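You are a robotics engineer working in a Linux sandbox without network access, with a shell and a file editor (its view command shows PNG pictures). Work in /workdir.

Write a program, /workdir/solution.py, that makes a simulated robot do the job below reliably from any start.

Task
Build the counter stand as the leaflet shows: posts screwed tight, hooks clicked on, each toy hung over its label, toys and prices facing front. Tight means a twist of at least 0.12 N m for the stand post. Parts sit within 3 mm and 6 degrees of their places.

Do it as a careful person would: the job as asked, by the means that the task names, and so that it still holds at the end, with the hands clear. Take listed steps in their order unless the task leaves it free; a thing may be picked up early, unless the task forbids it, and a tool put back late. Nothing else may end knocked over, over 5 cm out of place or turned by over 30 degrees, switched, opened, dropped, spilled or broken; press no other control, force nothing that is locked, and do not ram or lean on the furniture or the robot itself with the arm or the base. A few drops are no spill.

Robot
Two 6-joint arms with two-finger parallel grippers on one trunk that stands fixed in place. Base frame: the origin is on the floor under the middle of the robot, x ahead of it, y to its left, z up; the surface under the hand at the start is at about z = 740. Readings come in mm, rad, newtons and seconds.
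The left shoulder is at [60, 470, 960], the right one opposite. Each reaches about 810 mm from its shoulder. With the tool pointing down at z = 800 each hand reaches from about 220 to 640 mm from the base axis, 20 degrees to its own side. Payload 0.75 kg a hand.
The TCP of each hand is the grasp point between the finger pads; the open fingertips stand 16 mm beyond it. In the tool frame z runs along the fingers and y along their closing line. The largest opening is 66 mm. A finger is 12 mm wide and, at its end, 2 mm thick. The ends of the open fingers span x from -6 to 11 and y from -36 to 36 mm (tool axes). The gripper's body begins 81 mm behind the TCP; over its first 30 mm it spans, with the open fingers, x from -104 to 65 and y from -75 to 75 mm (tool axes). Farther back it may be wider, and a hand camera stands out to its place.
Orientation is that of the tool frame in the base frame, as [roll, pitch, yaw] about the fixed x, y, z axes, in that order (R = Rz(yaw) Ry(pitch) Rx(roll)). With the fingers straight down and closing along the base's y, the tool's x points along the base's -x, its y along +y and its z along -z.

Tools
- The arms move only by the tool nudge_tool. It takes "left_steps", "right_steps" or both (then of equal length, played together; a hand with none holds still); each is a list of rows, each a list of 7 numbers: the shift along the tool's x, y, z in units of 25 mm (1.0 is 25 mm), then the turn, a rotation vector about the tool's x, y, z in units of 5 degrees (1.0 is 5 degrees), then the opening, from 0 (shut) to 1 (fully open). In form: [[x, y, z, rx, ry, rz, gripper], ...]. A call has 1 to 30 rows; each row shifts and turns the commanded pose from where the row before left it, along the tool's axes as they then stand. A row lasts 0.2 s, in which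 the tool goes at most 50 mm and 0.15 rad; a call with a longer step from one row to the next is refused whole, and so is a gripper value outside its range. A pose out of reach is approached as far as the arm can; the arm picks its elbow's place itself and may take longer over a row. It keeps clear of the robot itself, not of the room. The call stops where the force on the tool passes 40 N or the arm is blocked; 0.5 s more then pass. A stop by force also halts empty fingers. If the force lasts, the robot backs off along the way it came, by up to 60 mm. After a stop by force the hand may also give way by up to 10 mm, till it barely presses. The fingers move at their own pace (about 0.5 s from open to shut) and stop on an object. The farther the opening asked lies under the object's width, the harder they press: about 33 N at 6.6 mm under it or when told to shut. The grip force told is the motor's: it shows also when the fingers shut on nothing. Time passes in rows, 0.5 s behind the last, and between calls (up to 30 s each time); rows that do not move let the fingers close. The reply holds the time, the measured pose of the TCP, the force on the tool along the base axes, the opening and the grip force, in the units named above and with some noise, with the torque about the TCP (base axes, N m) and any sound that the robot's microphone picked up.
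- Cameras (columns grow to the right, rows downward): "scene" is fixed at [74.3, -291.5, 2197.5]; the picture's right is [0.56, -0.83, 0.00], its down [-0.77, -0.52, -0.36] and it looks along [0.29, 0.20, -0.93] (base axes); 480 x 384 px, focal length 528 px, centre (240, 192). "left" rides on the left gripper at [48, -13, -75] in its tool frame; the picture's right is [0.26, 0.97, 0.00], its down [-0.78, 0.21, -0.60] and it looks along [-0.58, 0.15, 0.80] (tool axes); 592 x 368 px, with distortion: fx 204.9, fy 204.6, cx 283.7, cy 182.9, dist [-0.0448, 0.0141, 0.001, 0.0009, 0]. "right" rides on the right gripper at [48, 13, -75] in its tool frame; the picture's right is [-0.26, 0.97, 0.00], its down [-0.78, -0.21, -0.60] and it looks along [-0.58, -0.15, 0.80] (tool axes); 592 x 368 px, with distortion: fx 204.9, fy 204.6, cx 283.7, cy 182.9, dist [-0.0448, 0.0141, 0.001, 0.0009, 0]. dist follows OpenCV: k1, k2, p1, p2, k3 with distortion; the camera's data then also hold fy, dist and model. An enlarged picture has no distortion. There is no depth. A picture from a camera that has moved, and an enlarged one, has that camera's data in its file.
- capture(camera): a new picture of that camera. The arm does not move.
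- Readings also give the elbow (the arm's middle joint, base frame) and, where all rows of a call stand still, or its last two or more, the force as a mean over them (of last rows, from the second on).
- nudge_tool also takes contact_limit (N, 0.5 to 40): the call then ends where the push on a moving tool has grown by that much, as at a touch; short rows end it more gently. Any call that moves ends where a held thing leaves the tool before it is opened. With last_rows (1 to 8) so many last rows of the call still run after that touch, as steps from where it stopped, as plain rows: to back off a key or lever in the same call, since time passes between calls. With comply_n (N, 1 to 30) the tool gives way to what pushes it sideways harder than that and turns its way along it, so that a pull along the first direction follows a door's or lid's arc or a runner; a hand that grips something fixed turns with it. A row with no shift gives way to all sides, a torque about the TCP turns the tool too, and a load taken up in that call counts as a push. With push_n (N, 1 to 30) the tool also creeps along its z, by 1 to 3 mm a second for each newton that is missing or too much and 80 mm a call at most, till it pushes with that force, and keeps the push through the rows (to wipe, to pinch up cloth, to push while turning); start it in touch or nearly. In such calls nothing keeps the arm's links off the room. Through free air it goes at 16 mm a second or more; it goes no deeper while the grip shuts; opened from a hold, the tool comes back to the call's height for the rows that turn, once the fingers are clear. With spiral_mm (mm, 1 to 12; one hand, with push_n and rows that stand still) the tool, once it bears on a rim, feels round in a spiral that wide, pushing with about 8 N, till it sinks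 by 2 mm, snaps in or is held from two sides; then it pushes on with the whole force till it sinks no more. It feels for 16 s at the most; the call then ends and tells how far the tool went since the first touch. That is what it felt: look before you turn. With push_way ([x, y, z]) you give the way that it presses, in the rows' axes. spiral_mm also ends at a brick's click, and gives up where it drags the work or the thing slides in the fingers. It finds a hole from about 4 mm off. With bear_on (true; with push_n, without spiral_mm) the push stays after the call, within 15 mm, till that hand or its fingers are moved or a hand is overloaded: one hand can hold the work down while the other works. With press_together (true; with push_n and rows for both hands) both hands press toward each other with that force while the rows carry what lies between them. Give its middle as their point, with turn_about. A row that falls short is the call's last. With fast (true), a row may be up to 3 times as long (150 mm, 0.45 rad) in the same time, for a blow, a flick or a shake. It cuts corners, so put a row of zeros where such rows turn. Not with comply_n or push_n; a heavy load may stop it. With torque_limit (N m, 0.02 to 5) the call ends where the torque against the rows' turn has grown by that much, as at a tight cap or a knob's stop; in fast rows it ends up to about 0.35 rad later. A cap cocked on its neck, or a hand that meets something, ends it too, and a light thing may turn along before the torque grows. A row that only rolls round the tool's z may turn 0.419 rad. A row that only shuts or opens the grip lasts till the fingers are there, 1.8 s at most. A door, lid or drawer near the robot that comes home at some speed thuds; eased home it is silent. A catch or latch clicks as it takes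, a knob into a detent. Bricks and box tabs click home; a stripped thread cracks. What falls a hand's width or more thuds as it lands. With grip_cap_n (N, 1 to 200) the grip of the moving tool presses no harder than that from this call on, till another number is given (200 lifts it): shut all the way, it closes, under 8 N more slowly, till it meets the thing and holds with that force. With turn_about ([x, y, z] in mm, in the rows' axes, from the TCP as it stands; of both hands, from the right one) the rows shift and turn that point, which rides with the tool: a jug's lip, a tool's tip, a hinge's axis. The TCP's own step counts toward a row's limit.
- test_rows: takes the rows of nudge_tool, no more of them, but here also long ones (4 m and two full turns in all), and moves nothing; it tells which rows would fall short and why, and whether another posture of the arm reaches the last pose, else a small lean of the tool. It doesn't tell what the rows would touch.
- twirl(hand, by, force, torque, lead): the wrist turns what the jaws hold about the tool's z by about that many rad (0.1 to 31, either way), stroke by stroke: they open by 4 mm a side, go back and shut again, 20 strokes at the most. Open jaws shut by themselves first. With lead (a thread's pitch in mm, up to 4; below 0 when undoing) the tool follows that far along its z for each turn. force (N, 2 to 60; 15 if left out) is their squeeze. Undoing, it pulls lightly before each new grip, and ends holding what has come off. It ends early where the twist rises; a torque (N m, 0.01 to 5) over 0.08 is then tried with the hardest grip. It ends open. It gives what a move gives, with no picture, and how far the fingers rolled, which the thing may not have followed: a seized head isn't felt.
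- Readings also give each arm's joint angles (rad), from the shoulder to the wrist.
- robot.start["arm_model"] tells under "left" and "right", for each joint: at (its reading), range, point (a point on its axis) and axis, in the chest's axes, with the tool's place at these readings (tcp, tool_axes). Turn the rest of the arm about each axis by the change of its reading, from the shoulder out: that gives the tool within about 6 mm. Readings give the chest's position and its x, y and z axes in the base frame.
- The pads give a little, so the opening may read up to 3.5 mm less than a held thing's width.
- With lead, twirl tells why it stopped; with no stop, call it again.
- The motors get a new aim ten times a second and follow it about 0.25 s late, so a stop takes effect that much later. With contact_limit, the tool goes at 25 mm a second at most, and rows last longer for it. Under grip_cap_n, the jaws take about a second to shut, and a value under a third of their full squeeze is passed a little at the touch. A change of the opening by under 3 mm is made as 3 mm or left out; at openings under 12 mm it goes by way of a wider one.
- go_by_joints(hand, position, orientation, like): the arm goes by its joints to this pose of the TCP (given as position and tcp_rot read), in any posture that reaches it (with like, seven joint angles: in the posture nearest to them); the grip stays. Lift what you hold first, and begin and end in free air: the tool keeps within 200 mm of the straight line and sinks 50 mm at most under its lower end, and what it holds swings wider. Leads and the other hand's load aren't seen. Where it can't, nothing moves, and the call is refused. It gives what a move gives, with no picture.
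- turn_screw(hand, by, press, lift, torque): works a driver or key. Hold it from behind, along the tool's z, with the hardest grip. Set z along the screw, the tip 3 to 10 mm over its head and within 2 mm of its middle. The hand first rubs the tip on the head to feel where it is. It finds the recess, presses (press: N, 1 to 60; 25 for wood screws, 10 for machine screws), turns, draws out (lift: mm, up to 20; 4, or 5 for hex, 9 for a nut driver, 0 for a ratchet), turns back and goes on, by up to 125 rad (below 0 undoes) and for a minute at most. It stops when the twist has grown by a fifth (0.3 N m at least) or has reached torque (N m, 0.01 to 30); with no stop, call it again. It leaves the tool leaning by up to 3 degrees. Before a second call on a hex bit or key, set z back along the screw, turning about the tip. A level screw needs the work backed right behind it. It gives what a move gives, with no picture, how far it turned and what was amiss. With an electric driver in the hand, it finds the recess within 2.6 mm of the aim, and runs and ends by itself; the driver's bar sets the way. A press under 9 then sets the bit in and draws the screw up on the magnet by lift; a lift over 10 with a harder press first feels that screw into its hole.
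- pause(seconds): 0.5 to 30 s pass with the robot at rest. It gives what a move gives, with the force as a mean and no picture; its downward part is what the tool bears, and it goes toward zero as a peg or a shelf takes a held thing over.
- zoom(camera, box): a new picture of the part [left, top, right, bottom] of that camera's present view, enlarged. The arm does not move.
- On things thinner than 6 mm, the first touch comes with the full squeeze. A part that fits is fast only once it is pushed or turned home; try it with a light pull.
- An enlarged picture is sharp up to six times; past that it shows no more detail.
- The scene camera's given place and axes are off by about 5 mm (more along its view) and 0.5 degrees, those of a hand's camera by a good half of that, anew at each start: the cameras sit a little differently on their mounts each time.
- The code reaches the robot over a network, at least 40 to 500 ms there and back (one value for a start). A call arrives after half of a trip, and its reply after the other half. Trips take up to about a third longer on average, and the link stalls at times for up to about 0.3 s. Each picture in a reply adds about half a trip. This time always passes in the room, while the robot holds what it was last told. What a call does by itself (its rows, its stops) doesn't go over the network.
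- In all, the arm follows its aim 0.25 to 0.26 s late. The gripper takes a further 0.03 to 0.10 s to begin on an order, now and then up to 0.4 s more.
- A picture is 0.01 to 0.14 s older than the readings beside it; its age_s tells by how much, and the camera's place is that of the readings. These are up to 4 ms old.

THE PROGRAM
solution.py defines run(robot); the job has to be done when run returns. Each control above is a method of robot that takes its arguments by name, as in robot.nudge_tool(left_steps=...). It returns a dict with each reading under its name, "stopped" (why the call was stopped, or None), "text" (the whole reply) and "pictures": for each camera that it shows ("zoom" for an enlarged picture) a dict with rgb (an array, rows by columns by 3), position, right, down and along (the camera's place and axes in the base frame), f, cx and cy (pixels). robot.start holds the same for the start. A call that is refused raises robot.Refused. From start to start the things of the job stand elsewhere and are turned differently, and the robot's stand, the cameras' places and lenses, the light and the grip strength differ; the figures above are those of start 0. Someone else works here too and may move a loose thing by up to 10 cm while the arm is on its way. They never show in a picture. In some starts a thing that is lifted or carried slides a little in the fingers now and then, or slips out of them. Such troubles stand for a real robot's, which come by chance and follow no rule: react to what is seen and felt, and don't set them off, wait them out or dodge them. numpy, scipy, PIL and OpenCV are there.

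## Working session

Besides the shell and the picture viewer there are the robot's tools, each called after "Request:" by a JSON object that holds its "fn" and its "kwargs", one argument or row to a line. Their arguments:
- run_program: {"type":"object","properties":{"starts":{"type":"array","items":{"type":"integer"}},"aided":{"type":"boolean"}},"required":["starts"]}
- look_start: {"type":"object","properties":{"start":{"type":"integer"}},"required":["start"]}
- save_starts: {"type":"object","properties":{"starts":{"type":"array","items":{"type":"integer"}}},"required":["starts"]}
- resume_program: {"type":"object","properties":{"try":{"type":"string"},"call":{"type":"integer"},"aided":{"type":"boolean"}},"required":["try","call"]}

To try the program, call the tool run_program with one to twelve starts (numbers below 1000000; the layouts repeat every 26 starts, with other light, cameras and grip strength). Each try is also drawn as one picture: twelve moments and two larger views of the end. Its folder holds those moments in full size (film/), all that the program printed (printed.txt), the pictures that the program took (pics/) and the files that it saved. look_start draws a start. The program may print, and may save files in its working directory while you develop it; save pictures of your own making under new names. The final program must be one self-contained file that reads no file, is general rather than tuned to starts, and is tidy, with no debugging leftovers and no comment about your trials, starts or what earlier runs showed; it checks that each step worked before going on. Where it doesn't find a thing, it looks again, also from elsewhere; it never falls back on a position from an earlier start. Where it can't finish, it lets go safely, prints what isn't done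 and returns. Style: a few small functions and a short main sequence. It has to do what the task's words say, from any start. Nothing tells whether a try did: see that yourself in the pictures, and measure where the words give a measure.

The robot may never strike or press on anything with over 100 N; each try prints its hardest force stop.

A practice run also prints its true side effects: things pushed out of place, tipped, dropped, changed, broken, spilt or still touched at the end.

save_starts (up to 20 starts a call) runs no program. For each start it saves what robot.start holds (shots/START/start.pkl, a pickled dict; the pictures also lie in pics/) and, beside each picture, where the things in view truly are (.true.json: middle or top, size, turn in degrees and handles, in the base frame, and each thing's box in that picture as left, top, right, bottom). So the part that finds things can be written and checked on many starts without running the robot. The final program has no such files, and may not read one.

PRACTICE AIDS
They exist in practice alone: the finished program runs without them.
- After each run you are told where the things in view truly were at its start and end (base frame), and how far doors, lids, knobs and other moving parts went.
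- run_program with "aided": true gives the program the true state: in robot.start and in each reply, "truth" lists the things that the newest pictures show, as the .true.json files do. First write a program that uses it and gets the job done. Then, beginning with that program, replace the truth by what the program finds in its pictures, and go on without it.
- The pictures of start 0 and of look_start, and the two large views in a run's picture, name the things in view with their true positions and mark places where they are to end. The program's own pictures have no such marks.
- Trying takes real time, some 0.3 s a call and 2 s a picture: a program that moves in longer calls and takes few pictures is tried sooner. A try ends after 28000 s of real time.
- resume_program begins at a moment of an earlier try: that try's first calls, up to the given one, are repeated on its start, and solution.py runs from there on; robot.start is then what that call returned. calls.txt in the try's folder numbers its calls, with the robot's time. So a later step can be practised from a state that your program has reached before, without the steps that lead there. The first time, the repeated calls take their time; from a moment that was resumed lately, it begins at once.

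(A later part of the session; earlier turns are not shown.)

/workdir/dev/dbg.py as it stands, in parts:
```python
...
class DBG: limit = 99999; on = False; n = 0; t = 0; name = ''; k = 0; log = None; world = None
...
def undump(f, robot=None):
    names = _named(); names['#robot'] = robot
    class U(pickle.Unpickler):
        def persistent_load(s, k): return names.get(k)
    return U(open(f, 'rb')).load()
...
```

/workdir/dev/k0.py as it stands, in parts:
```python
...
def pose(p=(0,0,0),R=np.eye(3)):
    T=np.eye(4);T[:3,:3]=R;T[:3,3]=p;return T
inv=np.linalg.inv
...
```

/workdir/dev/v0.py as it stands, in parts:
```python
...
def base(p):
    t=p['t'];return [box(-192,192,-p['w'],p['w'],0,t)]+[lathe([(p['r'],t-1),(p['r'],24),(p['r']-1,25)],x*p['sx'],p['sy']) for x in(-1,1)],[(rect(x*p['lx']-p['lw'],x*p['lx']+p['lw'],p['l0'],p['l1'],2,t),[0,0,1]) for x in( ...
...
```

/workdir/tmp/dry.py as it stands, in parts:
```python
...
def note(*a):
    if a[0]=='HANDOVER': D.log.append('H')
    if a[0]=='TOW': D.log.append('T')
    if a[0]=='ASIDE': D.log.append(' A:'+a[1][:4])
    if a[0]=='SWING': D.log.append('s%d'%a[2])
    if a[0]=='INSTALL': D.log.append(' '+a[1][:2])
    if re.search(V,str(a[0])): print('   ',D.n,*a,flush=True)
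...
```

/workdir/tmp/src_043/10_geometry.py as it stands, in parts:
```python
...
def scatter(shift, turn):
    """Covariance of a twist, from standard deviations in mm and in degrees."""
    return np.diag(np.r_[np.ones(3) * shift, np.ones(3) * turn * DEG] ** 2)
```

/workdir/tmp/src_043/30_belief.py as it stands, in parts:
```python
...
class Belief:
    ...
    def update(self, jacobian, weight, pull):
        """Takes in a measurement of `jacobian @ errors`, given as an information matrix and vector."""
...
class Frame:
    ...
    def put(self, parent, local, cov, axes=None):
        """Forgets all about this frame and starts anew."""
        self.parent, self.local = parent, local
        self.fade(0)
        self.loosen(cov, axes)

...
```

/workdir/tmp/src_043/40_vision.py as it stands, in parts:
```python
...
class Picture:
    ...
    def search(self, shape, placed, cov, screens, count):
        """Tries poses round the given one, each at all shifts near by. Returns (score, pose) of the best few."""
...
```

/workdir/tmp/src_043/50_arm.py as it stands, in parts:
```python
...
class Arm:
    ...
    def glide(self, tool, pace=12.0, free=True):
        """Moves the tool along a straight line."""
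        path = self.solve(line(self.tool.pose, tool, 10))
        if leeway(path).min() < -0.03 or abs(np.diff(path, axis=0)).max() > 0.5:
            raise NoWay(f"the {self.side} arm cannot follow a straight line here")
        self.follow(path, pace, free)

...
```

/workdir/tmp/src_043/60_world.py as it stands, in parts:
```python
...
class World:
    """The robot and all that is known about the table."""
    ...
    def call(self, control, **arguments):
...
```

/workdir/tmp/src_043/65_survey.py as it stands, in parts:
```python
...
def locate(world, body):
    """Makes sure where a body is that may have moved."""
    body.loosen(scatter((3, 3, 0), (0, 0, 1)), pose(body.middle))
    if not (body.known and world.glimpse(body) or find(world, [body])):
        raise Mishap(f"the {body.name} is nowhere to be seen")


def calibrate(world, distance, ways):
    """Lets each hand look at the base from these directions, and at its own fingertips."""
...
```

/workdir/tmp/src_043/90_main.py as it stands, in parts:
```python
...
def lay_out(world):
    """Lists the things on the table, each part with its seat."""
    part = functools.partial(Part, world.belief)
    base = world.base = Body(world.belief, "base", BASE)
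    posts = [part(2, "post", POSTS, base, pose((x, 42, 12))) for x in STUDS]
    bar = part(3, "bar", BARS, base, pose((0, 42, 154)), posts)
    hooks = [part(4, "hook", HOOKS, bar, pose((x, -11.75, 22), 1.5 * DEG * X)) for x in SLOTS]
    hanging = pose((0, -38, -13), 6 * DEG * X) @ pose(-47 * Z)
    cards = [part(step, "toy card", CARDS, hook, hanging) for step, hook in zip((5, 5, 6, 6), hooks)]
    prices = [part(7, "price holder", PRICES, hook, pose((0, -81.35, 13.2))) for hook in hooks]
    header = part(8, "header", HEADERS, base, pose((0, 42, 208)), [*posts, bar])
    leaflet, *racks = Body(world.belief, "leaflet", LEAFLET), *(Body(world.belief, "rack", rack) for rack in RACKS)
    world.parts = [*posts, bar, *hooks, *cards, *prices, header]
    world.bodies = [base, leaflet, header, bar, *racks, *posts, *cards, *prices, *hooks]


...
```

```bash
cd /workdir && for r in 90 91 97 73 87; do echo "== $r"; ./lg 043_start$r 'INSTALL toy|PICK toy|GRIP toy|TIP|CLING|PULL|HANDOVER toy|ASIDE toy|DOWN toy|MISHAP|CRASH' 120 | sed -E 's/^([0-9]+ HANDOVER toy card [0-9.]+).*/\1/; s/^([0-9]+ PULL).*/\1/; s/toy card //' | head -42; done
```

```text
== 90
182 ASIDE [429.83 333.34 753.2]
182 PICK 0 5 0 94 3.3 101 [33.3 0 37.58] [-0.97 0 -0.26]
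189 TIP 0.0
191 GRIP 1.6 1.9 27.3
192 DOWN 209 -9.9 45 [637 566 778.] [0.29 0.91 0.29]
219 ASIDE [536.21 273.93 752.69]
219 PICK 0 4 0 18 3.0 109 [-34.5 0 50.5] [1 0 -0.]
226 TIP 0.0
228 GRIP 1.6 0.5 27.0
229 DOWN 112 -9.5 45 [679 397 775.] [-0.39 0.91 0.16]
673 MISHAP the right hand is held up [17.8, 37.0]
913 MISHAP the right arm cannot follow a straight line here [65.9, 1.0]
1042 INSTALL 7 0
1042 PICK 0 3 0 19 4.0 25 [-34.5 0 43.5] [1 0 -0.]
1054 MISHAP the left hand is held up [24.0, 16.6]
1060 INSTALL 7 1
1060 PICK 0 3 0 33 7.5 25 [-34.5 0 28.5] [1 0 -0.]
1072 MISHAP the left hand is held up [24.0, 16.6]
1078 INSTALL 8 0
1078 PICK 0 3 0 82 12.6 60 [34.5 0 50.5] [-1 0 -0.]
1087 TIP 0.0
1089 GRIP 1.6 0.5 26.5
1090 HANDOVER 9.6
1103 GRIP 1.6 0.3 26.5
1105 HANDOVER 5.6
1120 GRIP 1.6 0.6 27.2
1153 INSTALL 7 2
1153 PICK 0 3 0 17 10.6 39 [-35.12 0 45.82] [0.97 0 -0.26]
1170 MISHAP the left hand is held up [22.6, 65.9]
1176 INSTALL 7 3
1176 PICK 0 3 0 33 14.1 38 [-34.5 0 28.5] [1 0 -0.]
1183 MISHAP the is not where it was [24.5, 65.9]
1189 INSTALL 7 4
1209 PICK 0 3 0 41 15.3 35 [-40.5 0 -52.5] [1 0 -0.]
1217 TIP 0.0
1219 GRIP 1.6 0.3 27.1
1220 HANDOVER 8.4
1233 GRIP 1.6 0.3 27.5
1235 HANDOVER 4.4
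1249 GRIP 1.6 0.5 27.3
1282 INSTALL 10 0
1282 PICK 0 6 0 8 5.8 49 [-24.82 0 56.12] [0.26 0 -0.97]
== 91
228 ASIDE [585.88 165.33 762.13]
228 PICK 0 4 0 14 3.4 24 [-31.61 0 54.28] [0.87 0 -0.5]
240 TIP 9.0
242 GRIP 1.6 1.0 33.0
243 DOWN 199 -10.5 45 [385 543 775.] [-0.34 0.92 0.19]
924 INSTALL 10 0
924 PICK 0 3 0 9 3.5 128 [-31.58 0 54.3] [0.26 0 -0.97]
936 TIP 0.0
938 GRIP 1.6 3.5 33.6
966 INSTALL 9 0
966 PICK 0 6 0 10 7.4 146 [-27.22 0 56.11] [0.5 0 -0.87]
973 TIP 56.0
975 GRIP 1.6 0.0 23.9
985 HANDOVER 12.8
1007 GRIP 1.6 0.0 25.1
1009 HANDOVER 7.8
1020 HANDOVER 7.8
1030 DOWN 122 -2.9 32 [411 -342 782.] [-0.34 0.78 -0.52]
1036 MISHAP the does not show in the fingers [66.0, 14.0]
1041 INSTALL 9 1
1131 PICK 0 4 0 46 11.7 34 [-39.9 0 -53.95] [0.71 0 0.71]
1137 TIP 37.0
1139 GRIP 1.6 0.0 25.2
1140 HANDOVER 8.2
1148 DOWN 267 -10.1 45 [392 530 770.] [-0.33 0.93 -0.16]
1154 MISHAP the does not show in the fingers [14.0, 66.0]
1160 INSTALL 9 2
1192 PICK 0 6 0 125 14.2 28 [43.5 0 -8.5] [-1 0 -0.]
1200 TIP 21.0
1202 GRIP 1.6 0.0 25.4
1203 HANDOVER 8.2
1210 HANDOVER 12.9
1218 DOWN 298 -9.1 45 [360 569 753.] [0.23 -0.97 0.06]
1224 MISHAP the does not show in the fingers [14.0, 66.0]
1229 INSTALL 9 3
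1270 PICK 0 4 0 40 14.2 38 [-40.5 0 -45.5] [1 0 -0.]
1277 TIP 14.0
1279 GRIP 1.6 0.0 32.7
1280 HANDOVER 8.2
1292 GRIP 1.6 0.2 33.1
1326 INSTALL 7 0
1326 PICK 0 6 0 34 9.1 117 [-35.12 0 33.18] [0.97 0 0.26]
== 97
918 INSTALL 8 0
918 PICK 0 6 0 14 3.8 20 [-31.61 0 54.28] [0.87 0 -0.5]
929 TIP 0.0
931 GRIP 1.6 0.8 31.3
965 INSTALL 7 0
965 PICK 0 3 0 33 9.4 89 [-34.5 0 28.5] [1 0 -0.]
973 TIP 0.0
975 GRIP 1.6 0.5 30.3
976 HANDOVER 6.7
990 GRIP 1.6 0.5 31.2
1020 INSTALL 10 0
1020 PICK 0 6 0 127 10.3 12 [40.08 0 -14.28] [-0.87 0 0.5]
1030 TIP 9.0
1032 GRIP 1.6 0.0 30.8
1032 PULL
1037 CLING False
1037 HANDOVER 5.1
1049 GRIP 1.6 0.3 30.7
1081 INSTALL 9 0
1081 PICK 0 3 0 33 7.5 107 [-34.5 0 28.5] [1 0 -0.]
1088 MISHAP the is not where it was [24.0, 14.4]
1093 INSTALL 9 1
1113 PICK 0 4 0 10 6.1 127 [-27.22 0 56.11] [0.5 0 -0.87]
1119 TIP 0.0
1121 GRIP 1.6 0.0 24.8
1131 DOWN 208 -10.9 45 [379 533 777.] [-0.15 0.94 0.32]
1137 MISHAP the does not show in the fingers [14.1, 65.9]
1143 INSTALL 9 2
1230 MISHAP the is nowhere to be seen [65.9, 65.9]
1236 INSTALL 9 3
1308 MISHAP the is nowhere to be seen [65.9, 65.9]
1314 INSTALL 9 4
1420 MISHAP the is nowhere to be seen [65.9, 65.9]
1426 INSTALL 9 5
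1503 MISHAP the is nowhere to be seen [65.9, 65.9]
1509 INSTALL 9 6
1601 MISHAP the is nowhere to be seen [65.9, 65.9]
== 73
689 MISHAP the hook is not where it was [0.0, 15.4]
728 MISHAP the fingers missed the hook [13.0, 15.7]
738 MISHAP the hook is not where it was [13.0, 15.7]
940 INSTALL 7 0
940 PICK 0 5 0 74 13.3 12 [27.22 0 56.11] [-0.5 0 -0.87]
950 TIP 0.0
952 GRIP 1.6 5.2 33.1
953 HANDOVER 9.4
967 GRIP 1.6 0.0 33.0
969 HANDOVER 4.4
982 GRIP 1.6 0.3 32.8
1013 INSTALL 9 0
1013 PICK 0 4 0 115 10.1 63 [29.34 0 -60.05] [-0.26 0 0.97]
1021 TIP 43.0
1023 GRIP 1.6 0.0 22.7
1023 PULL
1028 CLING False
1028 HANDOVER 6.6
1046 GRIP 1.6 0.0 26.0
1058 HANDOVER 10.6
1065 HANDOVER 7.5
1084 GRIP 1.6 0.0 25.6
1094 HANDOVER 6.6
1103 HANDOVER 6.6
1111 DOWN 373 -10.4 45 [622 466 769.] [-0.24 0.92 -0.31]
1118 MISHAP the does not show in the fingers [13.9, 66.1]
1124 INSTALL 9 1
1148 PICK 0 1 0 104 10.0 176 [40.5 0 -45.5] [-1 0 -0.]
1155 TIP 6.0
1157 GRIP 1.6 0.0 33.2
1158 HANDOVER 6.6
1170 GRIP 1.6 0.3 32.7
1201 INSTALL 8 0
1201 PICK 0 3 0 124 10.5 30 [43.5 0 -1.5] [-1 0 -0.]
1208 TIP 0.0
1210 GRIP 1.6 0.3 32.9
1211 HANDOVER 5.2
1226 GRIP 1.6 0.3 33.0
1258 INSTALL 10 0
1258 PICK 0 5 0 5 8.3 114 [-27.18 0 56.12] [-0.26 0 -0.97]
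1267 TIP 37.0
1269 GRIP 1.6 0.3 33.2
== 87
944 INSTALL 9 0
944 PICK 0 4 0 60 8.7 32 [-43.5 0 -1.5] [1 0 -0.]
955 TIP 0.0
957 GRIP 1.6 0.3 25.6
957 PULL
962 CLING False
991 INSTALL 7 0
991 PICK 0 4 0 97 13.2 72 [34.5 0 28.5] [-1 0 -0.]
999 MISHAP the is not where it was [24.0, 65.9]
1005 INSTALL 7 1
1026 PICK 0 4 0 52 13.6 79 [-33.5 0 -59.5] [0 0 1.]
1034 TIP 0.0
1036 GRIP 1.6 1.6 25.6
1037 HANDOVER 9.1
1052 GRIP 1.6 0.0 26.5
1054 HANDOVER 5.1
1068 GRIP 1.6 0.6 25.7
1098 INSTALL 10 0
1098 PICK 0 3 0 45 10.2 36 [-37.34 0 -57.28] [0.87 0 0.5]
1105 MISHAP the is not where it was [24.6, 65.9]
1110 INSTALL 10 1
1130 PICK 0 6 0 8 6.8 44 [-24.82 0 56.12] [0.26 0 -0.97]
1138 TIP 0.0
1140 GRIP 1.6 0.0 20.2
1150 HANDOVER 11.3
1157 HANDOVER 10.3
1177 GRIP 1.6 0.0 19.9
1179 HANDOVER 6.3
1206 GRIP 1.6 0.0 19.6
1217 DOWN 396 -10.6 45 [663 557 776.] [-0.19 0.94 0.29]
1224 MISHAP the does not show in the fingers [14.1, 65.9]
1230 INSTALL 8 0
1230 PICK 0 4 0 6 7.6 147 [-22.5 0 55.5] [0 0 -1.]
1236 TIP 0.0
1238 GRIP 1.6 2.9 25.8
1239 HANDOVER 4.8
1252 GRIP 1.6 0.3 25.8
1280 INSTALL 10 2
1367 MISHAP the is nowhere to be seen [65.6, 65.9]
1373 INSTALL 10 3
1447 MISHAP the is nowhere to be seen [65.6, 65.9]
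1453 INSTALL 10 4
```

```bash
cd /workdir && ./lg 043_start97 . 150 1020 1037; echo; ./lg 043_start97 . 150 1081 1123 | grep -v CAND; P=card ./fm 043_start97 1020-1036 1081-1121
```

```text
1020 fit r_hook ok 0.74 sur 2.4 inno [-0.8 0.6 -0.4 0 0.3 0.1] at [462.5 82.3 918.4]
1020 fit r_toy_card ok 0.65 sur 1.1 inno [-0.1 -0.5 -0.3 0.2 0.1 -0.2] at [459.9 83.2 853.7]
1020 SITS toy card ([[0.1, -0.4, 0.3]], [1.4, 1.2, -0.3])
1020 CHECKPOINT 1020
1020 INSTALL toy card 10 0
1020 PICK toy card 0 6 0 127 10.3 12 [40.08 0 -14.28] [-0.87 0 0.5]
1021 move r 2 7.1s tcp [39.9 -248.1 1124.1] miss [-0.5 1.2 4.6] dq [3.6 5.2 -19.7 -2.2 11.4 6.6] F [-1 -1.5 -0.9] w 14.6
1023 move l 4 6.8s tcp [289.7 330.1 809.9] miss [-4.5 -0.4 -0.1] dq [-1.7 -3.3 9.5 -13.3 -0.1 25.5] F [1.3 -2.2 -1.4] w 27.5
1024 move l 2 1.9s tcp [291.2 330.4 809.8] miss [-3 0.5 -0.2] dq [0.2 -2.7 8 -7.6 -1.3 15] F [0 -0.1 0.3] w 27.5
1025 PRINT toy card 0 [0.5 0.48 0.67 0.4] [0.67 0 0.17 0]
1025 fit l_toy_card ok 0.76 sur 0.3 inno [0.3 -0.3 -0.9 -0.1 0 0.1] at [257.4 385.9 756.4]
1026 move l 4 3.0s tcp [282 344.4 788.4] miss [-2.5 0.9 -0.7] dq [-0.6 1.1 6.1 -3.2 -0.7 10.8] F [0.3 -0.7 -0.5] w 27.5
1027 move l 2 1.9s tcp [284.8 342.9 789.4] miss [0.3 -0.6 0.3] dq [1.8 -4 1.7 -3.8 -4.8 4.1] F [1.8 -0.2 -1.7] w 27.5
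1028 PRINT toy card 0 [0.51 0.49 0.67 0.4] [0.67 0 0.17 0]
1028 fit l_toy_card ok 0.78 sur 0.0 inno [0 0 0 0 0 0.] at [257.4 385.9 756.4]
1029 move l 3 2.8s tcp [275.8 353.5 776.1] miss [-1.7 1 0.8] dq [0.8 -3.7 5.8 -2.1 1 4.5] F [0.9 0 -1.3] w 27.5
1030 move l 2 1.9s tcp [276.6 352.7 775.3] miss [-0.8 0.2 0.1] dq [1.9 -1.5 2.4 -4.3 -1 5.9] F [-1.1 1.2 -0.6] w 27.5
1030 TIP 9.0
1031 move l 6 2.6s tcp [252.3 373.1 809.3] miss [-1 0.8 0] dq [1.6 -3.6 5.6 -1.2 -3.7 4.1] F [-1 -0.1 -0.2] w 27.5
1032 GRIP toy card 1.6 0.0 30.8
1032 PULL [39.12 94.11 91.12 95.14 58.22 28.33 -1.87 inf inf inf -47.16 -40.89 -50.9 -38.88 -2.85 22.14]
1033 move l 9 3.7s tcp [251 295.9 818.9] miss [-1.1 -1.7 -0.8] dq [-5.6 4.4 -3 -3.1 1.1 -1.2] F [0.1 -1.2 -1.3] w 0.0
1034 move l 6 2.7s tcp [251.4 295 858.5] miss [0.4 -1 -0.4] dq [0.2 -0.2 -1 -2.2 -4.3 1.1] F [0.8 0 -0.9] w 0.0
1035 fit s_toy_card FAIL 0.11 sur 1.2 inno [-1.5 -5.9 -1.1 0.1 -6 0.6] at [278.9 390.3 786.9]
1036 fit l_toy_card FAIL
1037 fit r_toy_card FAIL 0.45 sur 1.0 inno [-5 1.2 -1.5 -1.7 5.5 -3.4] at [277.4 390.6 787.9]
1037 CLING False
1037 SEAT inf
1037 HANDOVER toy card 5.1 [17 17 18 21 21 21 21 22 21 22 22 23.] [24.82 0 56.12] [-0.26 0 -0.97]

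1081 fit r_hook ok 0.76 sur 0.8 inno [0.6 -0.4 0.1 -0.1 0 0] at [443.3 -0.8 918.5]
1081 fit r_toy_card ok 0.84 sur 0.5 inno [-0.1 -0.2 -0.1 0.2 0 -0.2] at [440.4 0 853.9]
1081 SITS toy card ([[0.7, 0.2, 0.4]], [0.6, 1.5, -0.4])
1081 CHECKPOINT 1081
1081 INSTALL toy card 9 0
1081 PICK toy card 0 3 0 33 7.5 107 [-34.5 0 28.5] [1 0 -0.]
1082 move r 2 6.8s tcp [38.6 -249.3 1122.1] miss [-1.4 0.3 2.7] dq [5.1 -1.1 -8.3 1.1 2.6 8] F [-0.9 -1 -0.7] w 14.4
1084 move l 2 6.2s tcp [326.5 532.8 789.6] miss [-1 3.1 -1.4] dq [4 2.9 -0.9 11.3 -2.7 -2.4] F [-0.7 -0.2 -0.3] w 24.0
1085 fit l_toy_card FAIL 0.19 sur 0.5 inno [0.9 -1.2 0.4 0.4 -0.7 -1.1] at [274.2 472.4 756.2]
1086 fit s_toy_card FAIL 0.05 sur 0.3 inno [-1.8 -0.3 -1.2 -0.5 0.3 0.1] at [274.2 472.4 756.2]
1087 fit l_toy_card FAIL 0.18 sur 0.3 inno [0.3 -0.2 1.5 0.4 -0.9 -0.2] at [274.2 472.4 756.2]
1088 fit r_toy_card FAIL 0.09 sur 0.9 inno [3.2 -0.8 1.6 -0.3 0.3 1.7] at [274.2 472.4 756.2]
1088 MISHAP the toy card is not where it was [24.0, 14.4]
1089 move l 2 8.4s tcp [37.2 249.6 1122.2] miss [-2.8 -0.4 2.2] dq [-11.9 2.9 -9.6 -0.7 5.8 -19.3] F [1 0.8 -0.1] w 24.0
1090 fit s_base ok 0.94 sur 0.3 inno [0.4 0.7 0 -0.1 0.1 0.1] at [461.6 38.1 752.5]
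1091 fit s_rack ok 0.92 sur 0.8 inno [3 3.7 -0.2 0.1 0.1 -0.7] at [594.2 330.9 753]
1092 fit s_rack ok 0.96 sur 1.1 inno [1.6 2.8 0.3 -0.2 0 -0.4] at [544.2 -327.9 760.8]
1093 fit s_rack ok 0.72 sur 0.2 inno [0.7 -1.1 0.2 -0.1 0 -0.1] at [345.6 338.9 750]
1093 CHECKPOINT 1093
1093 INSTALL toy card 9 1
1109 move l 2 33.4s tcp [230.2 698.1 910.4] miss [-1.1 3 -1] dq [6.8 10.9 -10.4 2.3 5.7 6.8] F [0.7 -0.8 -1.9] w 24.0
1111 PRINT toy card 1 [0.55 0.57 0.51 0.68] [0.01 0.68 0.02 0.1]
1111 fit l_toy_card ok 0.97 sur 0.7 inno [-0.6 -7.5 -4.4 -0.3 0.5 -0.5] at [210.9 628.6 753.4]
1112 move l 2 5.5s tcp [220.4 551 920.1] miss [-2.3 2.4 0.8] dq [16.1 -15.4 7 -0.4 -4.7 23] F [-1.9 0.3 0.9] w 65.9
1113 PRINT toy card 0 [0.51 0.55 0.47 0.69] [0.69 0 0.13 0]
1113 fit l_toy_card ok 0.96 sur 0.7 inno [0.4 -0.2 -0.8 0 0.1 0.1] at [210.8 628.3 753.2]
1113 CONFIRM toy card True [210.75 628.3 753.24]
1113 PICK toy card 0 4 0 10 6.1 127 [-27.22 0 56.11] [0.5 0 -0.87]
1115 move l 2 6.9s tcp [260.4 712.8 792.3] miss [0.9 -0.4 -1.6] dq [-6.9 6.1 -4.6 6.6 1 -9] F [0.9 -0.6 -0.6] w 24.0
1116 PRINT toy card 0 [0.5 0.53 0.47 0.64] [0.64 0.02 0.14 0.01]
1116 fit l_toy_card ok 0.72 sur 0.3 inno [0 -0.1 -0.1 0.2 -0.2 0] at [210.8 628.3 753.2]
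1117 move l 4 3.0s tcp [247.3 694.2 778.8] miss [-0.4 -0.1 0.5] dq [-0.8 2.8 -3 2.6 7.3 -4.6] F [-0.4 -0.9 0.4] w 24.0
1118 PRINT toy card 0 [0.5 0.56 0.47 0.66] [0.66 0.04 0.14 0.04]
1118 fit l_toy_card ok 0.68 sur 0.0 inno [0 0 0.1 0 0 0] at [210.8 628.3 753.2]
1119 move l 3 2.9s tcp [238.3 681.1 767.2] miss [-1.5 -0.8 -0.9] dq [2.2 1.9 3.9 0.8 -1.6 -0.4] F [-0.2 -0.8 -0.7] w 24.0
1119 TIP 0.0
1120 TEXT ['heard: thud']
1120 move l 5 2.3s tcp [228.4 665.8 791.7] miss [-0.6 -0.6 -0.6] dq [0.6 -0.2 3.5 -0.3 -3.4 -3.3] F [-0.3 0.3 -1.3] w 24.0
1121 GRIP toy card 1.6 0.0 24.8
1122 move l 6 2.5s tcp [228.1 665.6 832] miss [-0.3 -0.3 0.3] dq [0.1 -3.3 3.4 0.5 -2.8 -2.5] F [-0.1 -0.4 -0.4] w 0.0
1122 SEAT 2.0
```

View /workdir/tmp/m.png

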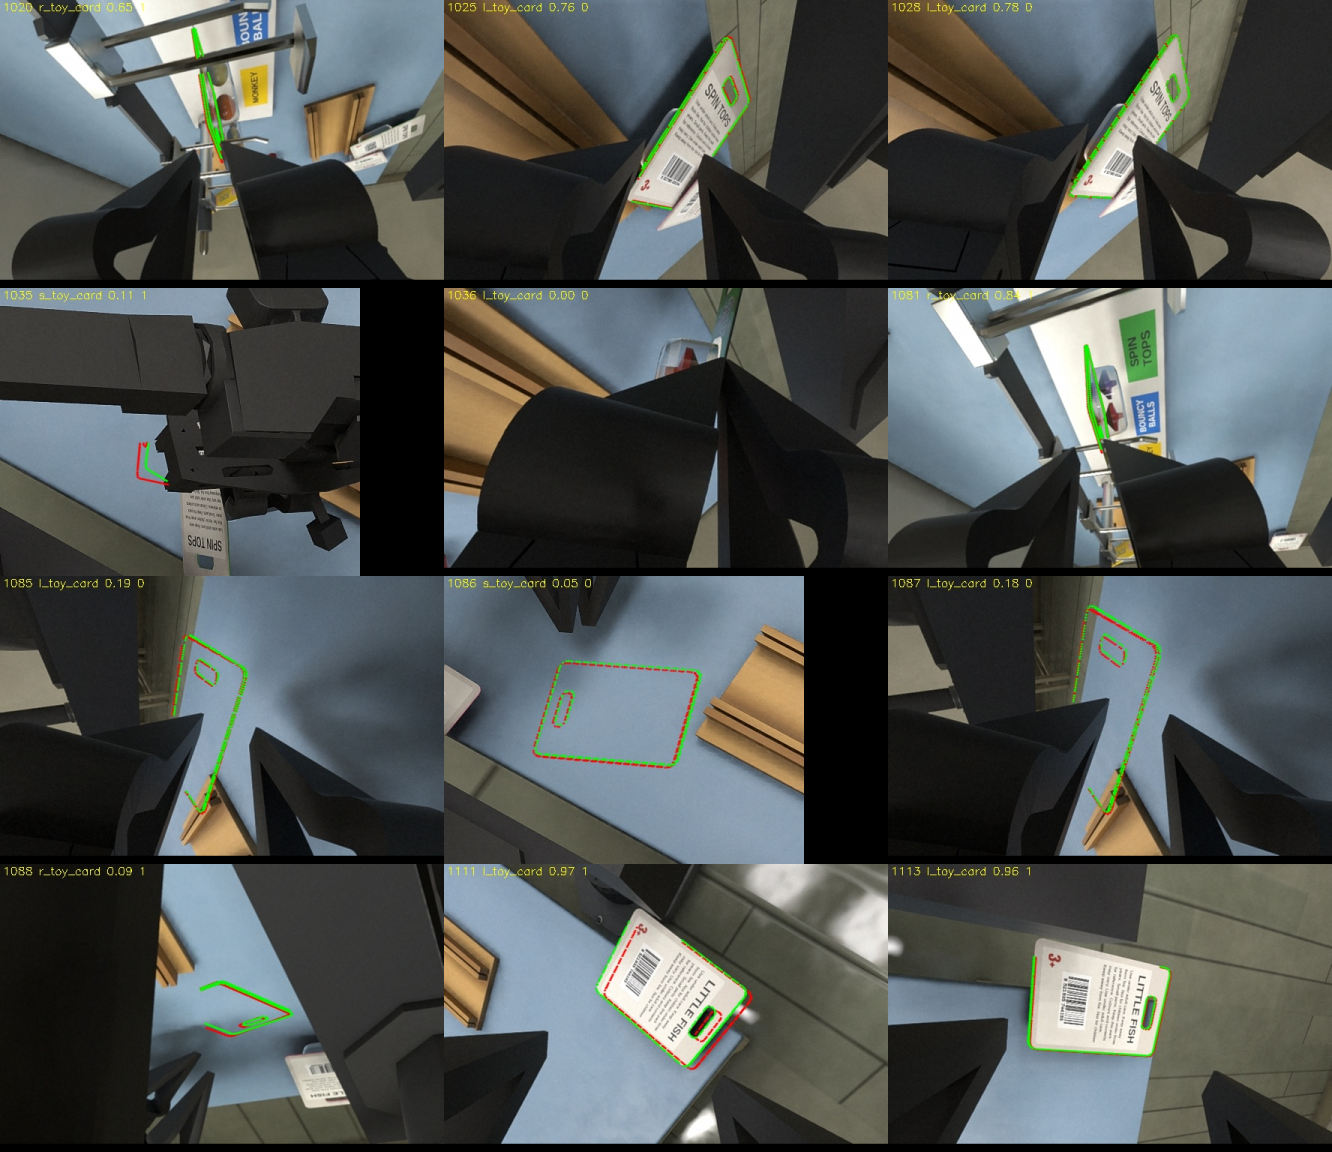

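```bash
cd /workdir; ./lg 043_start87 'move l|toy_card|GRIP|TIP|PICK|CLING|PULL|MISHAP|TEXT|CONFIRM' 130 944 962 | sed -E 's/ dq \[[^]]*\]//'; ./lg 043_start87 'PICK|MISHAP|CONFIRM|TEXT' 130 991 1142;  ./lg 043_start87 'move l' 130 1130 1142 | sed -E 's/ dq \[[^]]*\]//'; P=card ./fm 043_start87 946-960 996-997 1102-1103 1131-1140
```

```text
944 PICK toy card 0 4 0 60 8.7 32 [-43.5 0 -1.5] [1 0 -0.]
949 move l 3 10.9s tcp [323 319 803.7] miss [-4.3 0.4 -1.2] F [0.3 0.1 -2.4] w 24.6
950 move l 2 1.7s tcp [324.5 318.9 803.6] miss [-2.8 0.3 -1.2] F [0.1 -0.1 -1.3] w 24.6
951 fit l_toy_card ok 0.72 sur 1.4 inno [-1 -0.3 -0.6 0.1 0 0.4] at [359.5 254 754.5]
952 move l 4 2.4s tcp [333.8 302 786.3] miss [-2.6 -0.1 0] F [-1.3 -1.1 0.1] w 24.6
953 move l 2 1.7s tcp [336 302.4 786.6] miss [-0.4 0.3 0.3] F [0.1 -1.7 0.1] w 24.6
954 fit l_toy_card ok 0.71 sur 0.1 inno [0 0 0.2 0 0 0.1] at [359.5 253.9 754.5]
955 move l 3 2.2s tcp [342.9 290.9 774] miss [0.4 0.7 -0.3] F [0.1 0.4 0.5] w 24.6
955 TIP 0.0
956 move l 5 2.1s tcp [352.4 272.5 798.8] miss [0.5 -0.3 2] F [-0.4 1.5 1.9] w 24.6
957 GRIP toy card 1.6 0.3 25.6
957 PULL [-10.44 -47.4 -3.36 2.7 9.85 15.6 29.56 42.17 20.18 -21.59 -86.24 -86.02 -47.33 -49.4 -25.43 -1.44]
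958 move l 9 3.6s tcp [299.8 220.8 810.9] miss [0.4 2.1 0.7] F [0.1 -0.3 0.6] w 0.0
959 move l 6 2.2s tcp [300.3 221.7 852.8] miss [0.5 0.9 1.9] F [-0.5 0.4 0.5] w 0.0
960 fit s_toy_card FAIL 0.08 sur 0.1 inno [0.3 0.7 1 -0.3 2 0.5] at [240.4 212.2 851.2]
961 fit l_toy_card FAIL
962 fit r_toy_card FAIL
962 CLING False
991 PICK toy card 0 4 0 97 13.2 72 [34.5 0 28.5] [-1 0 -0.]
999 MISHAP the toy card is not where it was [24.0, 65.9]
1026 CONFIRM toy card True [631.37 444.86 753.21]
1026 PICK toy card 0 4 0 52 13.6 79 [-33.5 0 -59.5] [0 0 1.]
1098 PICK toy card 0 3 0 45 10.2 36 [-37.34 0 -57.28] [0.87 0 0.5]
1105 MISHAP the toy card is not where it was [24.6, 65.9]
1130 CONFIRM toy card True [276.66 278.5 751.22]
1130 PICK toy card 0 6 0 8 6.8 44 [-24.82 0 56.12] [0.26 0 -0.97]
1139 TEXT ['heard: thud']
1133 move l 3 9.0s tcp [365.6 265.9 799.8] miss [-0.6 0.3 0.8] F [-1.2 0.1 -0.2] w 26.6
1135 move l 4 2.5s tcp [344.5 267.3 780.5] miss [-2.5 1.1 0.4] F [-1.9 1.2 -0.1] w 26.6
1136 move l 2 1.7s tcp [347.3 266 780.2] miss [0.4 -0.2 0.1] F [0.3 -0.3 -1.1] w 26.6
1138 move l 3 2.1s tcp [334.5 266.3 767.7] miss [0.1 -0.3 0.3] F [0.9 -0.7 -0.2] w 26.6
1139 move l 5 2.3s tcp [305.8 267 795.6] miss [-0.7 -0.4 0.3] F [1.6 -0.7 -1.9] w 26.6
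1141 move l 6 2.3s tcp [308 267 835.7] miss [2.1 -0.3 0.1] F [2 -1.2 -0.3] w 0.0
```

View /workdir/tmp/m.png

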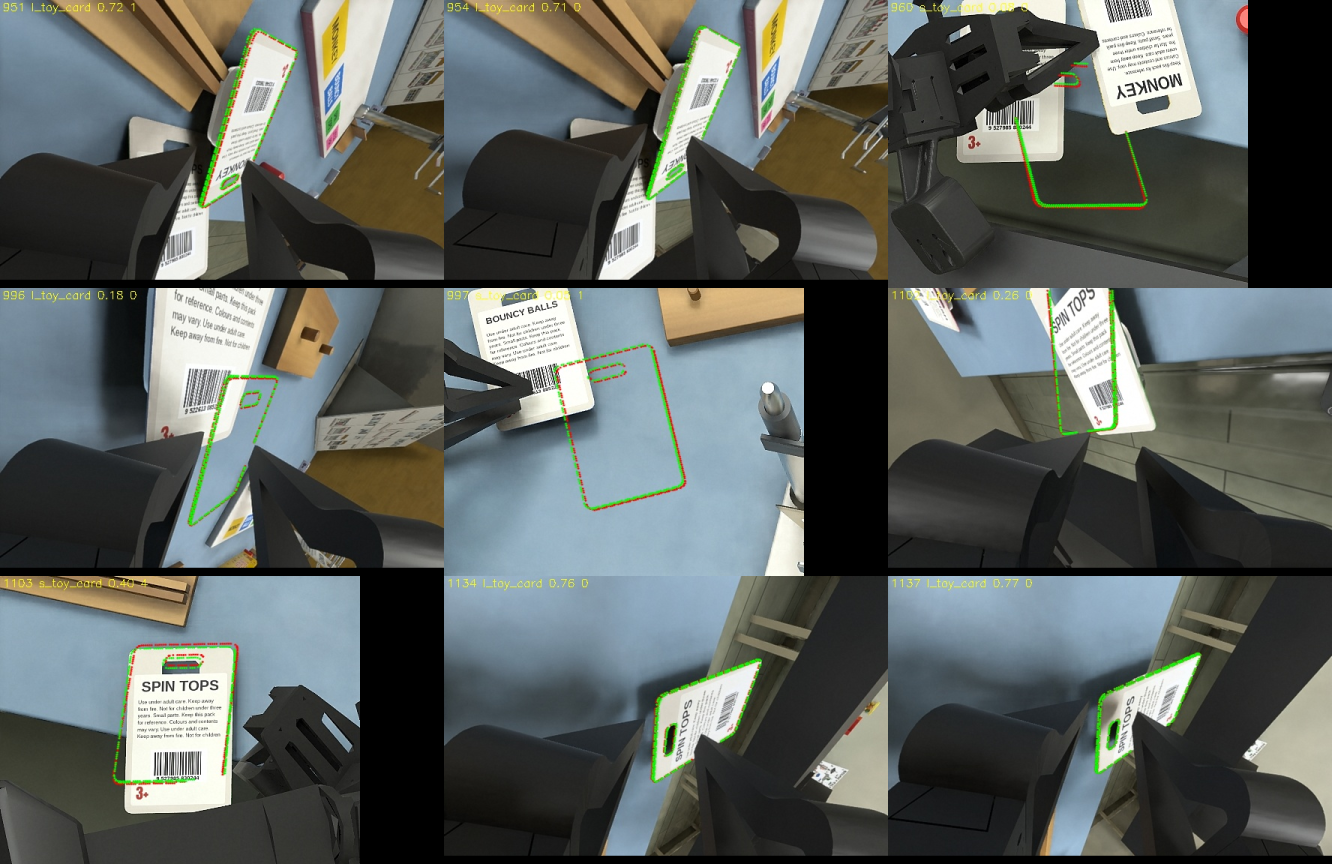

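```bash
cd /workdir && ls dev tmp/seen && cat dev/dbg.py dev/x.py dev/e1.py dev/e3.py && cat rs.py
```

```text
dev:
__pycache__
dbg.py
det.py
e0.py
e1.py
e10.py
e2.py
e3.py
e4.py
e5.py
e6.py
e7.py
e8.py
e9.py
ex.py
fake.py
k0.py
m0.py
metro.py
sol.py
v0.py
x.py

tmp/seen:
0.pkl
0b.pkl
1.pkl
10.pkl
11.pkl
11b.pkl
12.pkl
12b.pkl
13.pkl
13b.pkl
15.pkl
16.pkl
16b.pkl
17.pkl
17b.pkl
18.pkl
19.pkl
2.pkl
20.pkl
21.pkl
21b.pkl
22.pkl
22b.pkl
23.pkl
23b.pkl
24.pkl
25.pkl
25b.pkl
3.pkl
3b.pkl
4.pkl
5.pkl
6.pkl
7.pkl
8.pkl
9.pkl
# ---- development harness (appended by build.py)
import traceback, pickle, os, time, sys, types, io
np.set_printoptions(precision=2, suppress=True, linewidth=220)
cv2.setNumThreads(1)
class Enough(BaseException): pass
class DBG: limit = 99999; on = False; n = 0; t = 0; name = ''; k = 0; log = None; world = None
def note(*a):
    if DBG.log is None: DBG.log = open('log.txt', 'w'); os.makedirs('fits', exist_ok=True)
    print('[%d %.0fs c%.0f]' % (DBG.n, DBG.t, time.process_time()), *a, file=DBG.log, flush=True)
def draw(pic, items, screens=(), im=None):
    im = pic.rgb[:, :, ::-1].copy() if im is None else im
    for shape, T, col in items:
        P, _ = pic.outline(shape, T, screens, 300)
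        for u in pic.project(apply(T, P)): cv2.circle(im, (int(u[0] * 8), int(u[1] * 8)), 6, col, -1, cv2.LINE_AA, 3)
    return im
def _wrap(cls, name):
    def deco(f):
        old = getattr(cls, name); setattr(cls, name, lambda *a, **k: f(old, *a, **k))
    return deco
@_wrap(World, 'call')
def _(old, self, control, **a):
    DBG.world = self
    r = old(self, control, **a); DBG.n += 1; DBG.t = r.get('t', DBG.t); DBG.reply = r
    if 'truth' in r: DBG.truth = r['truth']
    extra = [l for l in r['text'].split('\n') if not l.startswith(('t:', 'left_', 'right_', 'chest', 'left joints allow', 'right joints allow', 'stops so far'))]
    if DBG.n > DBG.limit: raise Enough
    if control != 'zoom' and extra: note('  TEXT', extra)
    return r
@_wrap(World, 'measure')
def _(old, self, camera, picture, body, *a, **k):
    DBG.name = camera.name[0] + '_' + body.name.replace(' ', '_'); before = body.middle; DBG.on = True
    ok = old(self, camera, picture, body, *a, **k); f = DBG.fit; DBG.on = False
    note('  fit', DBG.name, 'ok' if ok else 'FAIL', 'share %.2f sur %.1f' % (f.share, f.surprise), 'inno', DBG.inno, 'at', body.middle.round(1))
    return ok
@_wrap(Picture, 'fit')
def _(old, self, shape, expected, cov, screens):
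    f = DBG.fit = old(self, shape, expected, cov, screens); DBG.k += 1
    if not DBG.on: return f
    if DBG.log is None: note('')
    m = pose(shape.middle); DBG.inno = (twist_of(inv(expected @ m) @ f.pose @ m) / [1, 1, 1, DEG, DEG, DEG]).round(1)
    im = draw(self, [(shape, expected, (0, 0, 255)), (shape, f.pose, (0, 255, 0))], screens)
    cv2.putText(im, '%d %s %.2f %.0f' % (DBG.n, DBG.name, f.share, f.surprise), (3, 14), 0, .5, (0, 255, 255), 1)
    cv2.imwrite('fits/%04d_%s.jpg' % (DBG.n, DBG.name), im)
    if f.share < 0.6 or f.surprise > 20 or DBG.n < 260: dump(dict(data=dict(rgb=self.rgb, f=self.focal, cx=self.centre[0] + .5, cy=self.centre[1] + .5), shape=shape, expected=expected, cov=cov, screens=screens, fit=f), 'fits/%04d_%s.pkl' % (DBG.n, DBG.name))
    return f
@_wrap(Arm, 'follow')
def _(old, self, path, *a, **k):
    t = DBG.t; old(self, path, *a, **k)
    note('    move', self.side[0], len(path), '%.1fs' % (DBG.t - t), 'tcp', self.tool.pose[:3, 3].round(1), 'miss', (self.tool.pose - self.poses(self.goal)[6])[:3, 3].round(1), 'dq', ((self.joints - self.goal) * 1e3).round(1), 'F', self.force, 'w', self.width)
    if abs(self.joints - self.goal).max() > .09: note('ASTRAY', self.goal, self.joints, [l for l in DBG.reply['text'].split('\n') if not l.startswith((self.other.side, 'chest'))], DBG.reply['stopped'])
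def _named():
    G = globals(); out = {}
    for k, v in G.items():
        if isinstance(v, (Shape, type, types.FunctionType)) and (isinstance(v, Shape) or getattr(v, '__module__', None) == World.__module__): out[k] = v
        elif type(v).__name__ == 'Kind': out[k] = v
        elif isinstance(v, list) and v and isinstance(v[0], Shape): out.update({'%s#%d' % (k, i): x for i, x in enumerate(v)})
    return out
def dump(obj, f):
    ids = {id(v): k for k, v in _named().items()}
    if DBG.world is not None: ids[id(DBG.world.robot)] = '#robot'
    ids.pop(id(None), 0)
    class P(pickle.Pickler):
        def persistent_id(s, o): return ids.get(id(o))
    with open(f, 'wb') as h: P(h).dump(obj)
def undump(f, robot=None):
    names = _named(); names['#robot'] = robot
    class U(pickle.Unpickler):
        def persistent_load(s, k): return names.get(k)
    return U(open(f, 'rb')).load()
def checkpoint(world, tag):
    note('CHECKPOINT', tag); dump((world, DBG.n), 'state_%s.pkl' % tag)
def restore(robot, f):
    world, DBG.n = undump(f, robot); DBG.world = world
    if robot:
        for a in world.arms: a.read(robot.start)
    return world
def shot(w, cam, c, r, name):
    p = w.snap(cam, np.array(c, float), r); cv2.imwrite('%s.png' % name, p.rgb[..., ::-1]); return p
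def keep_plan(w, view):
    cv2.imwrite('plan%d.jpg' % DBG.n, view.rgb[..., ::-1]); l = view.light; view.light = None; dump((view, w), 'plan%d.pkl' % DBG.n); view.light = l
def misfit(self):
    error = inv(self.host.pose @ self.seat @ self.kind.turns) @ self.pose
    error = error[norm(turn_of(error), axis=1).argmin()]
    return ((apply(self.pose, self.kind.spots) - apply(self.pose @ inv(error), self.kind.spots)) @ self.host.pose[:3, :3]).round(1).tolist(), (turn_of(error) / DEG).round(1).tolist()
def report(w):
    import re; sys.path.insert(0, '/workdir'); from truthlib import things
    T = things(int(re.search(r'start(\d+)', os.getcwd())[1]) % 26); off = w.base.middle - [t for t in T if 'base' in t['name']][0]['centre']
    for t in T:
        b = min(w.bodies, key=lambda b: norm(t['centre'] + off - b.middle) + 1e3 * (not b.known)); R = b.pose; e = b.middle - off - t['centre']
        dy = (np.arctan2(R[1, 0], R[0, 0]) / DEG - t['yaw'] + 180) % 360 - 180; dt = np.arccos(R[2, 2].clip(-1, 1)) / DEG - t['tilt']
        bad = norm(e) > 8 or abs(dt) > 6 or (abs(dy) > 8 and len(b.shape.turns) == 1) or ('card' in t['name'] and 'ybgp'[b.looks[0].argmax()] != t['name'][0])
        note('BADBODY' if bad else 'BODY', t['name'], t['centre'], b.name, e.round(), 'tilt', t['tilt'], round(dt), 'dyaw', round(dy))
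    note('MISSING', [b.name for b in w.bodies if not b.known])
_run=run
def run(robot):
    DBG.limit=2600
    try: _run(robot)
    except Enough: print('ENOUGH',[p.name for p in DBG.world.parts if not p.done])
_run=run
def assemble(world,k): raise Enough
def run(robot):
    DBG.limit=800
    try: _run(robot)
    except Enough: print('ENOUGH',DBG.world.base.pose[:2,3],turn_of(DBG.world.base.pose)[2]/DEG)
# usage: rs.py RUN_startS TAG [stop_after_n_installs] -> builds a solution.py that resumes from that checkpoint
import sys,os,glob
d=glob.glob('/workdir/runs/'+sys.argv[1])[0]; tag=sys.argv[2]; n=int(sys.argv[3]) if len(sys.argv)>3 else 999
open('/workdir/dev/e0.py','w').write(f'''
_next=next_part; _cal=calibrate; LEFT=[{n}]
def next_part(w):
    LEFT[0]-=1
    if LEFT[0]<0: checkpoint(w,str(DBG.n)); raise KeyboardInterrupt
    return _next(w)
def calibrate(*a):
    if {tag!r}=='seen': _cal(*a)
def run(robot):
    w=restore(robot,'{d}/state_{tag}.pkl')
    try: build(w)
    except KeyboardInterrupt: pass
    for arm in w.arms: attempt(w, lambda _: arm.park())
    print([part.name for part in w.parts if not part.done])
''')
os.system('python /workdir/build.py dbg x e0')
```

```bash
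cd /workdir && cat src/30_belief.py
```

```text
# ----------------------------------------------------------------------------------------- where things are believed

class Belief:
    """One Kalman filter over the small errors of all frames."""

    def __init__(self):
        self.frames, self.cov = [], np.zeros((0, 0))

    def update(self, jacobian, weight, pull):
        """Takes in a measurement of `jacobian @ errors`, given as an information matrix and vector."""
        shared = self.cov @ jacobian.T
        gain = shared @ inv(np.eye(6) + weight @ jacobian @ shared)
        self.cov -= gain @ weight @ shared.T
        self.cov = (self.cov + self.cov.T) / 2
        for frame, step in zip(self.frames, screw((gain @ pull).reshape(-1, 6))):
            frame.local = frame.local @ step


class Frame:
    """A pose that hangs on a parent frame (None: the room) by an uncertain transform and a known joint."""

    def __init__(self, belief, parent, local, cov):
        self.belief, self.parent, self.local, self.joint = belief, parent, local, np.eye(4)
        self.rows = slice(len(belief.cov), len(belief.cov) + 6)
        belief.frames.append(self)
        belief.cov = np.pad(belief.cov, (0, 6))
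        self.loosen(cov)

    @property
    def pose(self):
        return (self.parent.pose @ self.local if self.parent else self.local) @ self.joint

    def jacobian(self):
        result = self.parent.jacobian() if self.parent else np.zeros((6, len(self.belief.cov)))
        result[:, self.rows] = adjoint(self.pose @ self.joint.T)
        return result

    def seen_from(self, other):
        """The pose in the other frame, its covariance in its own axes, and its Jacobian by all errors."""
        own = self.pose
        jacobian = adjoint(inv(own)) @ (self.jacobian() - (other.jacobian() if other else 0))
        return inv(other.pose) @ own if other else own, jacobian @ self.belief.cov @ jacobian.T, jacobian

    def loosen(self, cov, axes=None):
        """Adds uncertainty, given in the frame's own axes or in those of a pose in the room."""
        change = np.eye(6) if axes is None else adjoint(inv(self.pose) @ axes)
        self.belief.cov[self.rows, self.rows] += change @ cov @ change.T

    def fade(self, kept):
        self.belief.cov[self.rows] *= kept
        self.belief.cov[:, self.rows] *= kept

    def put(self, parent, local, cov, axes=None):
        """Forgets all about this frame and starts anew."""
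        self.parent, self.local = parent, local
        self.fade(0)
        self.loosen(cov, axes)

    def relabel(self, turn):
        """Turns the frame's own axes."""
        change, cov, self.local = adjoint(inv(turn)), self.belief.cov, self.local @ turn
        cov[self.rows] = change @ cov[self.rows]
        cov[:, self.rows] = cov[:, self.rows] @ change.T

    def hang_on(self, parent):
        """Makes the frame move with another one from now on."""
        self.local, cov, jacobian = self.seen_from(parent)
        self.parent, shared = parent, jacobian @ self.belief.cov
        shared[:, self.rows] = cov
        self.belief.cov[self.rows], self.belief.cov[:, self.rows] = shared, shared.T


class Body(Frame):
    """A thing on the table. It counts as an obstacle only while it is `known` where it is."""
    spread, propped, looks, home = 12.0, 0.0, np.zeros((4, 1)), np.eye(4)

    def __init__(self, belief, name, shape):
        super().__init__(belief, None, np.eye(4), scatter(0, 0))
        self.name, self.shape, self.known = name, shape, False

    @property
    def middle(self):
        return apply(self.pose, self.shape.middle)

    def read_print(self, picture, placed, screens):
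        """Takes in what is printed on the body, where that matters."""

    def raise_onto_table(self):
        """Raises the body if it seems to be sunk into the table, and returns by how much."""
        sunk = max(TABLE - apply(self.pose, np.vstack(self.shape.ends))[:, 2].min(), 0)
        self.local = pose(sunk * Z) @ self.local
        self.loosen(scatter(sunk * Z, 0), np.eye(4))
        return sunk

    def doubt(self, placed, eye):
        """Covariance, in its own axes, of a pose at which the body was glimpsed resting on the table."""
        middle, slant = apply(placed, self.shape.middle), self.propped / self.shape.radius / DEG
        cov = scatter((self.spread, self.spread, 0.1), (slant + 0.03, slant + 0.03, 4 / self.shape.radius / DEG))
        cov[:3, :3] += np.outer(unit(eye - middle), unit(eye - middle)) * self.propped ** 2
        change = adjoint(inv(placed) @ pose(middle))
        return change @ cov @ change.T
```

```bash
cd /workdir && for s in 90 91 97 73 100 77 80 85 87 92 79 82; do cp runs/043_start$s/state_seen.pkl tmp/seen/$((s%26))c.pkl; done; cp tmp/seen/14c.pkl tmp/seen/14.pkl
cat > dev/q.py <<'EOF'
# quick start for aided tests: calibrate, then take the bodies from a saved survey
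import re, glob
START=int(re.search(r'start(\d+)', os.getcwd())[1]) if 'start' in os.getcwd() else 0
LAYOUT, VARIANT = START % 26, START // 26 % 10
def quick(robot):
    old=undump(sorted(glob.glob('/workdir/tmp/seen/%d.pkl'%LAYOUT)+glob.glob('/workdir/tmp/seen/%d[a-z].pkl'%LAYOUT))[-1], robot)[0]
    w=World(robot); DBG.world=w; lay_out(w); w.wanted.update(w.bodies)
    for arm in w.arms:
        with contextlib.suppress(NoWay): arm.glide(pose(max(1100 - arm.tool.pose[2, 3], 20) * Z) @ arm.tool.pose, free=False)
    locate(w, w.base)
    calibrate(w, 430, [(-0.3, 0.4, 1), (-0.7, 0.1, 1), (-0.3, 0.8, 1)])
    w.wanted=set()
    for b,o in zip(w.bodies[1:],old.bodies[1:]):
        b.known,b.looks=o.known,o.looks
        b.put(None, w.base.pose@inv(old.base.pose)@o.pose, scatter(2,0.7))
    calibrate(w, 240, [(-1, 0.2, 1), (-0.6, 1, 0.6), (-1, 0.5, 0.4)])
    return w
def truth(w, tag, pat='card'):
    w.call('capture', camera='scene'); out=[]
    for t in DBG.truth if isinstance(DBG.truth,list) else DBG.truth['scene']:
        if re.search(pat,t['name']): out.append('%s %s %s'%(t['name'][:2], np.round(t.get('centre', t.get('middle',0))).astype(int).tolist(), [t.get(k) for k in ('yaw','tilt')]))
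    note('TRUTH', tag, *out)
EOF
cat truthlib.py; grep -n "truth" dev/e[4-9].py dev/e10.py dev/k0.py dev/m0.py | head -8; cat ed.py
```

```text
import json
def things(s):
    th={}
    for c in ['scene','left','right']:
        for t in json.load(open(f'/workdir/shots/{s}/pics/000_{c}.true.json'))['things']:
            th[(t['name'],tuple(t['centre']))]=t
    return [th[k] for k in sorted(th)]
dev/e7.py:2:    import re; start = int(re.search(r'start(\d+)', os.getcwd())[1]); sys.path.insert(0, '/workdir'); from truthlib import things
def sub(f, *pairs):
    import glob
    f = glob.glob('/workdir/src/%s*' % f)[0] if not f.startswith('/') else f
    s = open(f).read()
    for a, b in zip(pairs[::2], pairs[1::2]):
        assert s.count(a) == 1, (s.count(a), a)
        s = s.replace(a, b)
    open(f, 'w').write(s)
```

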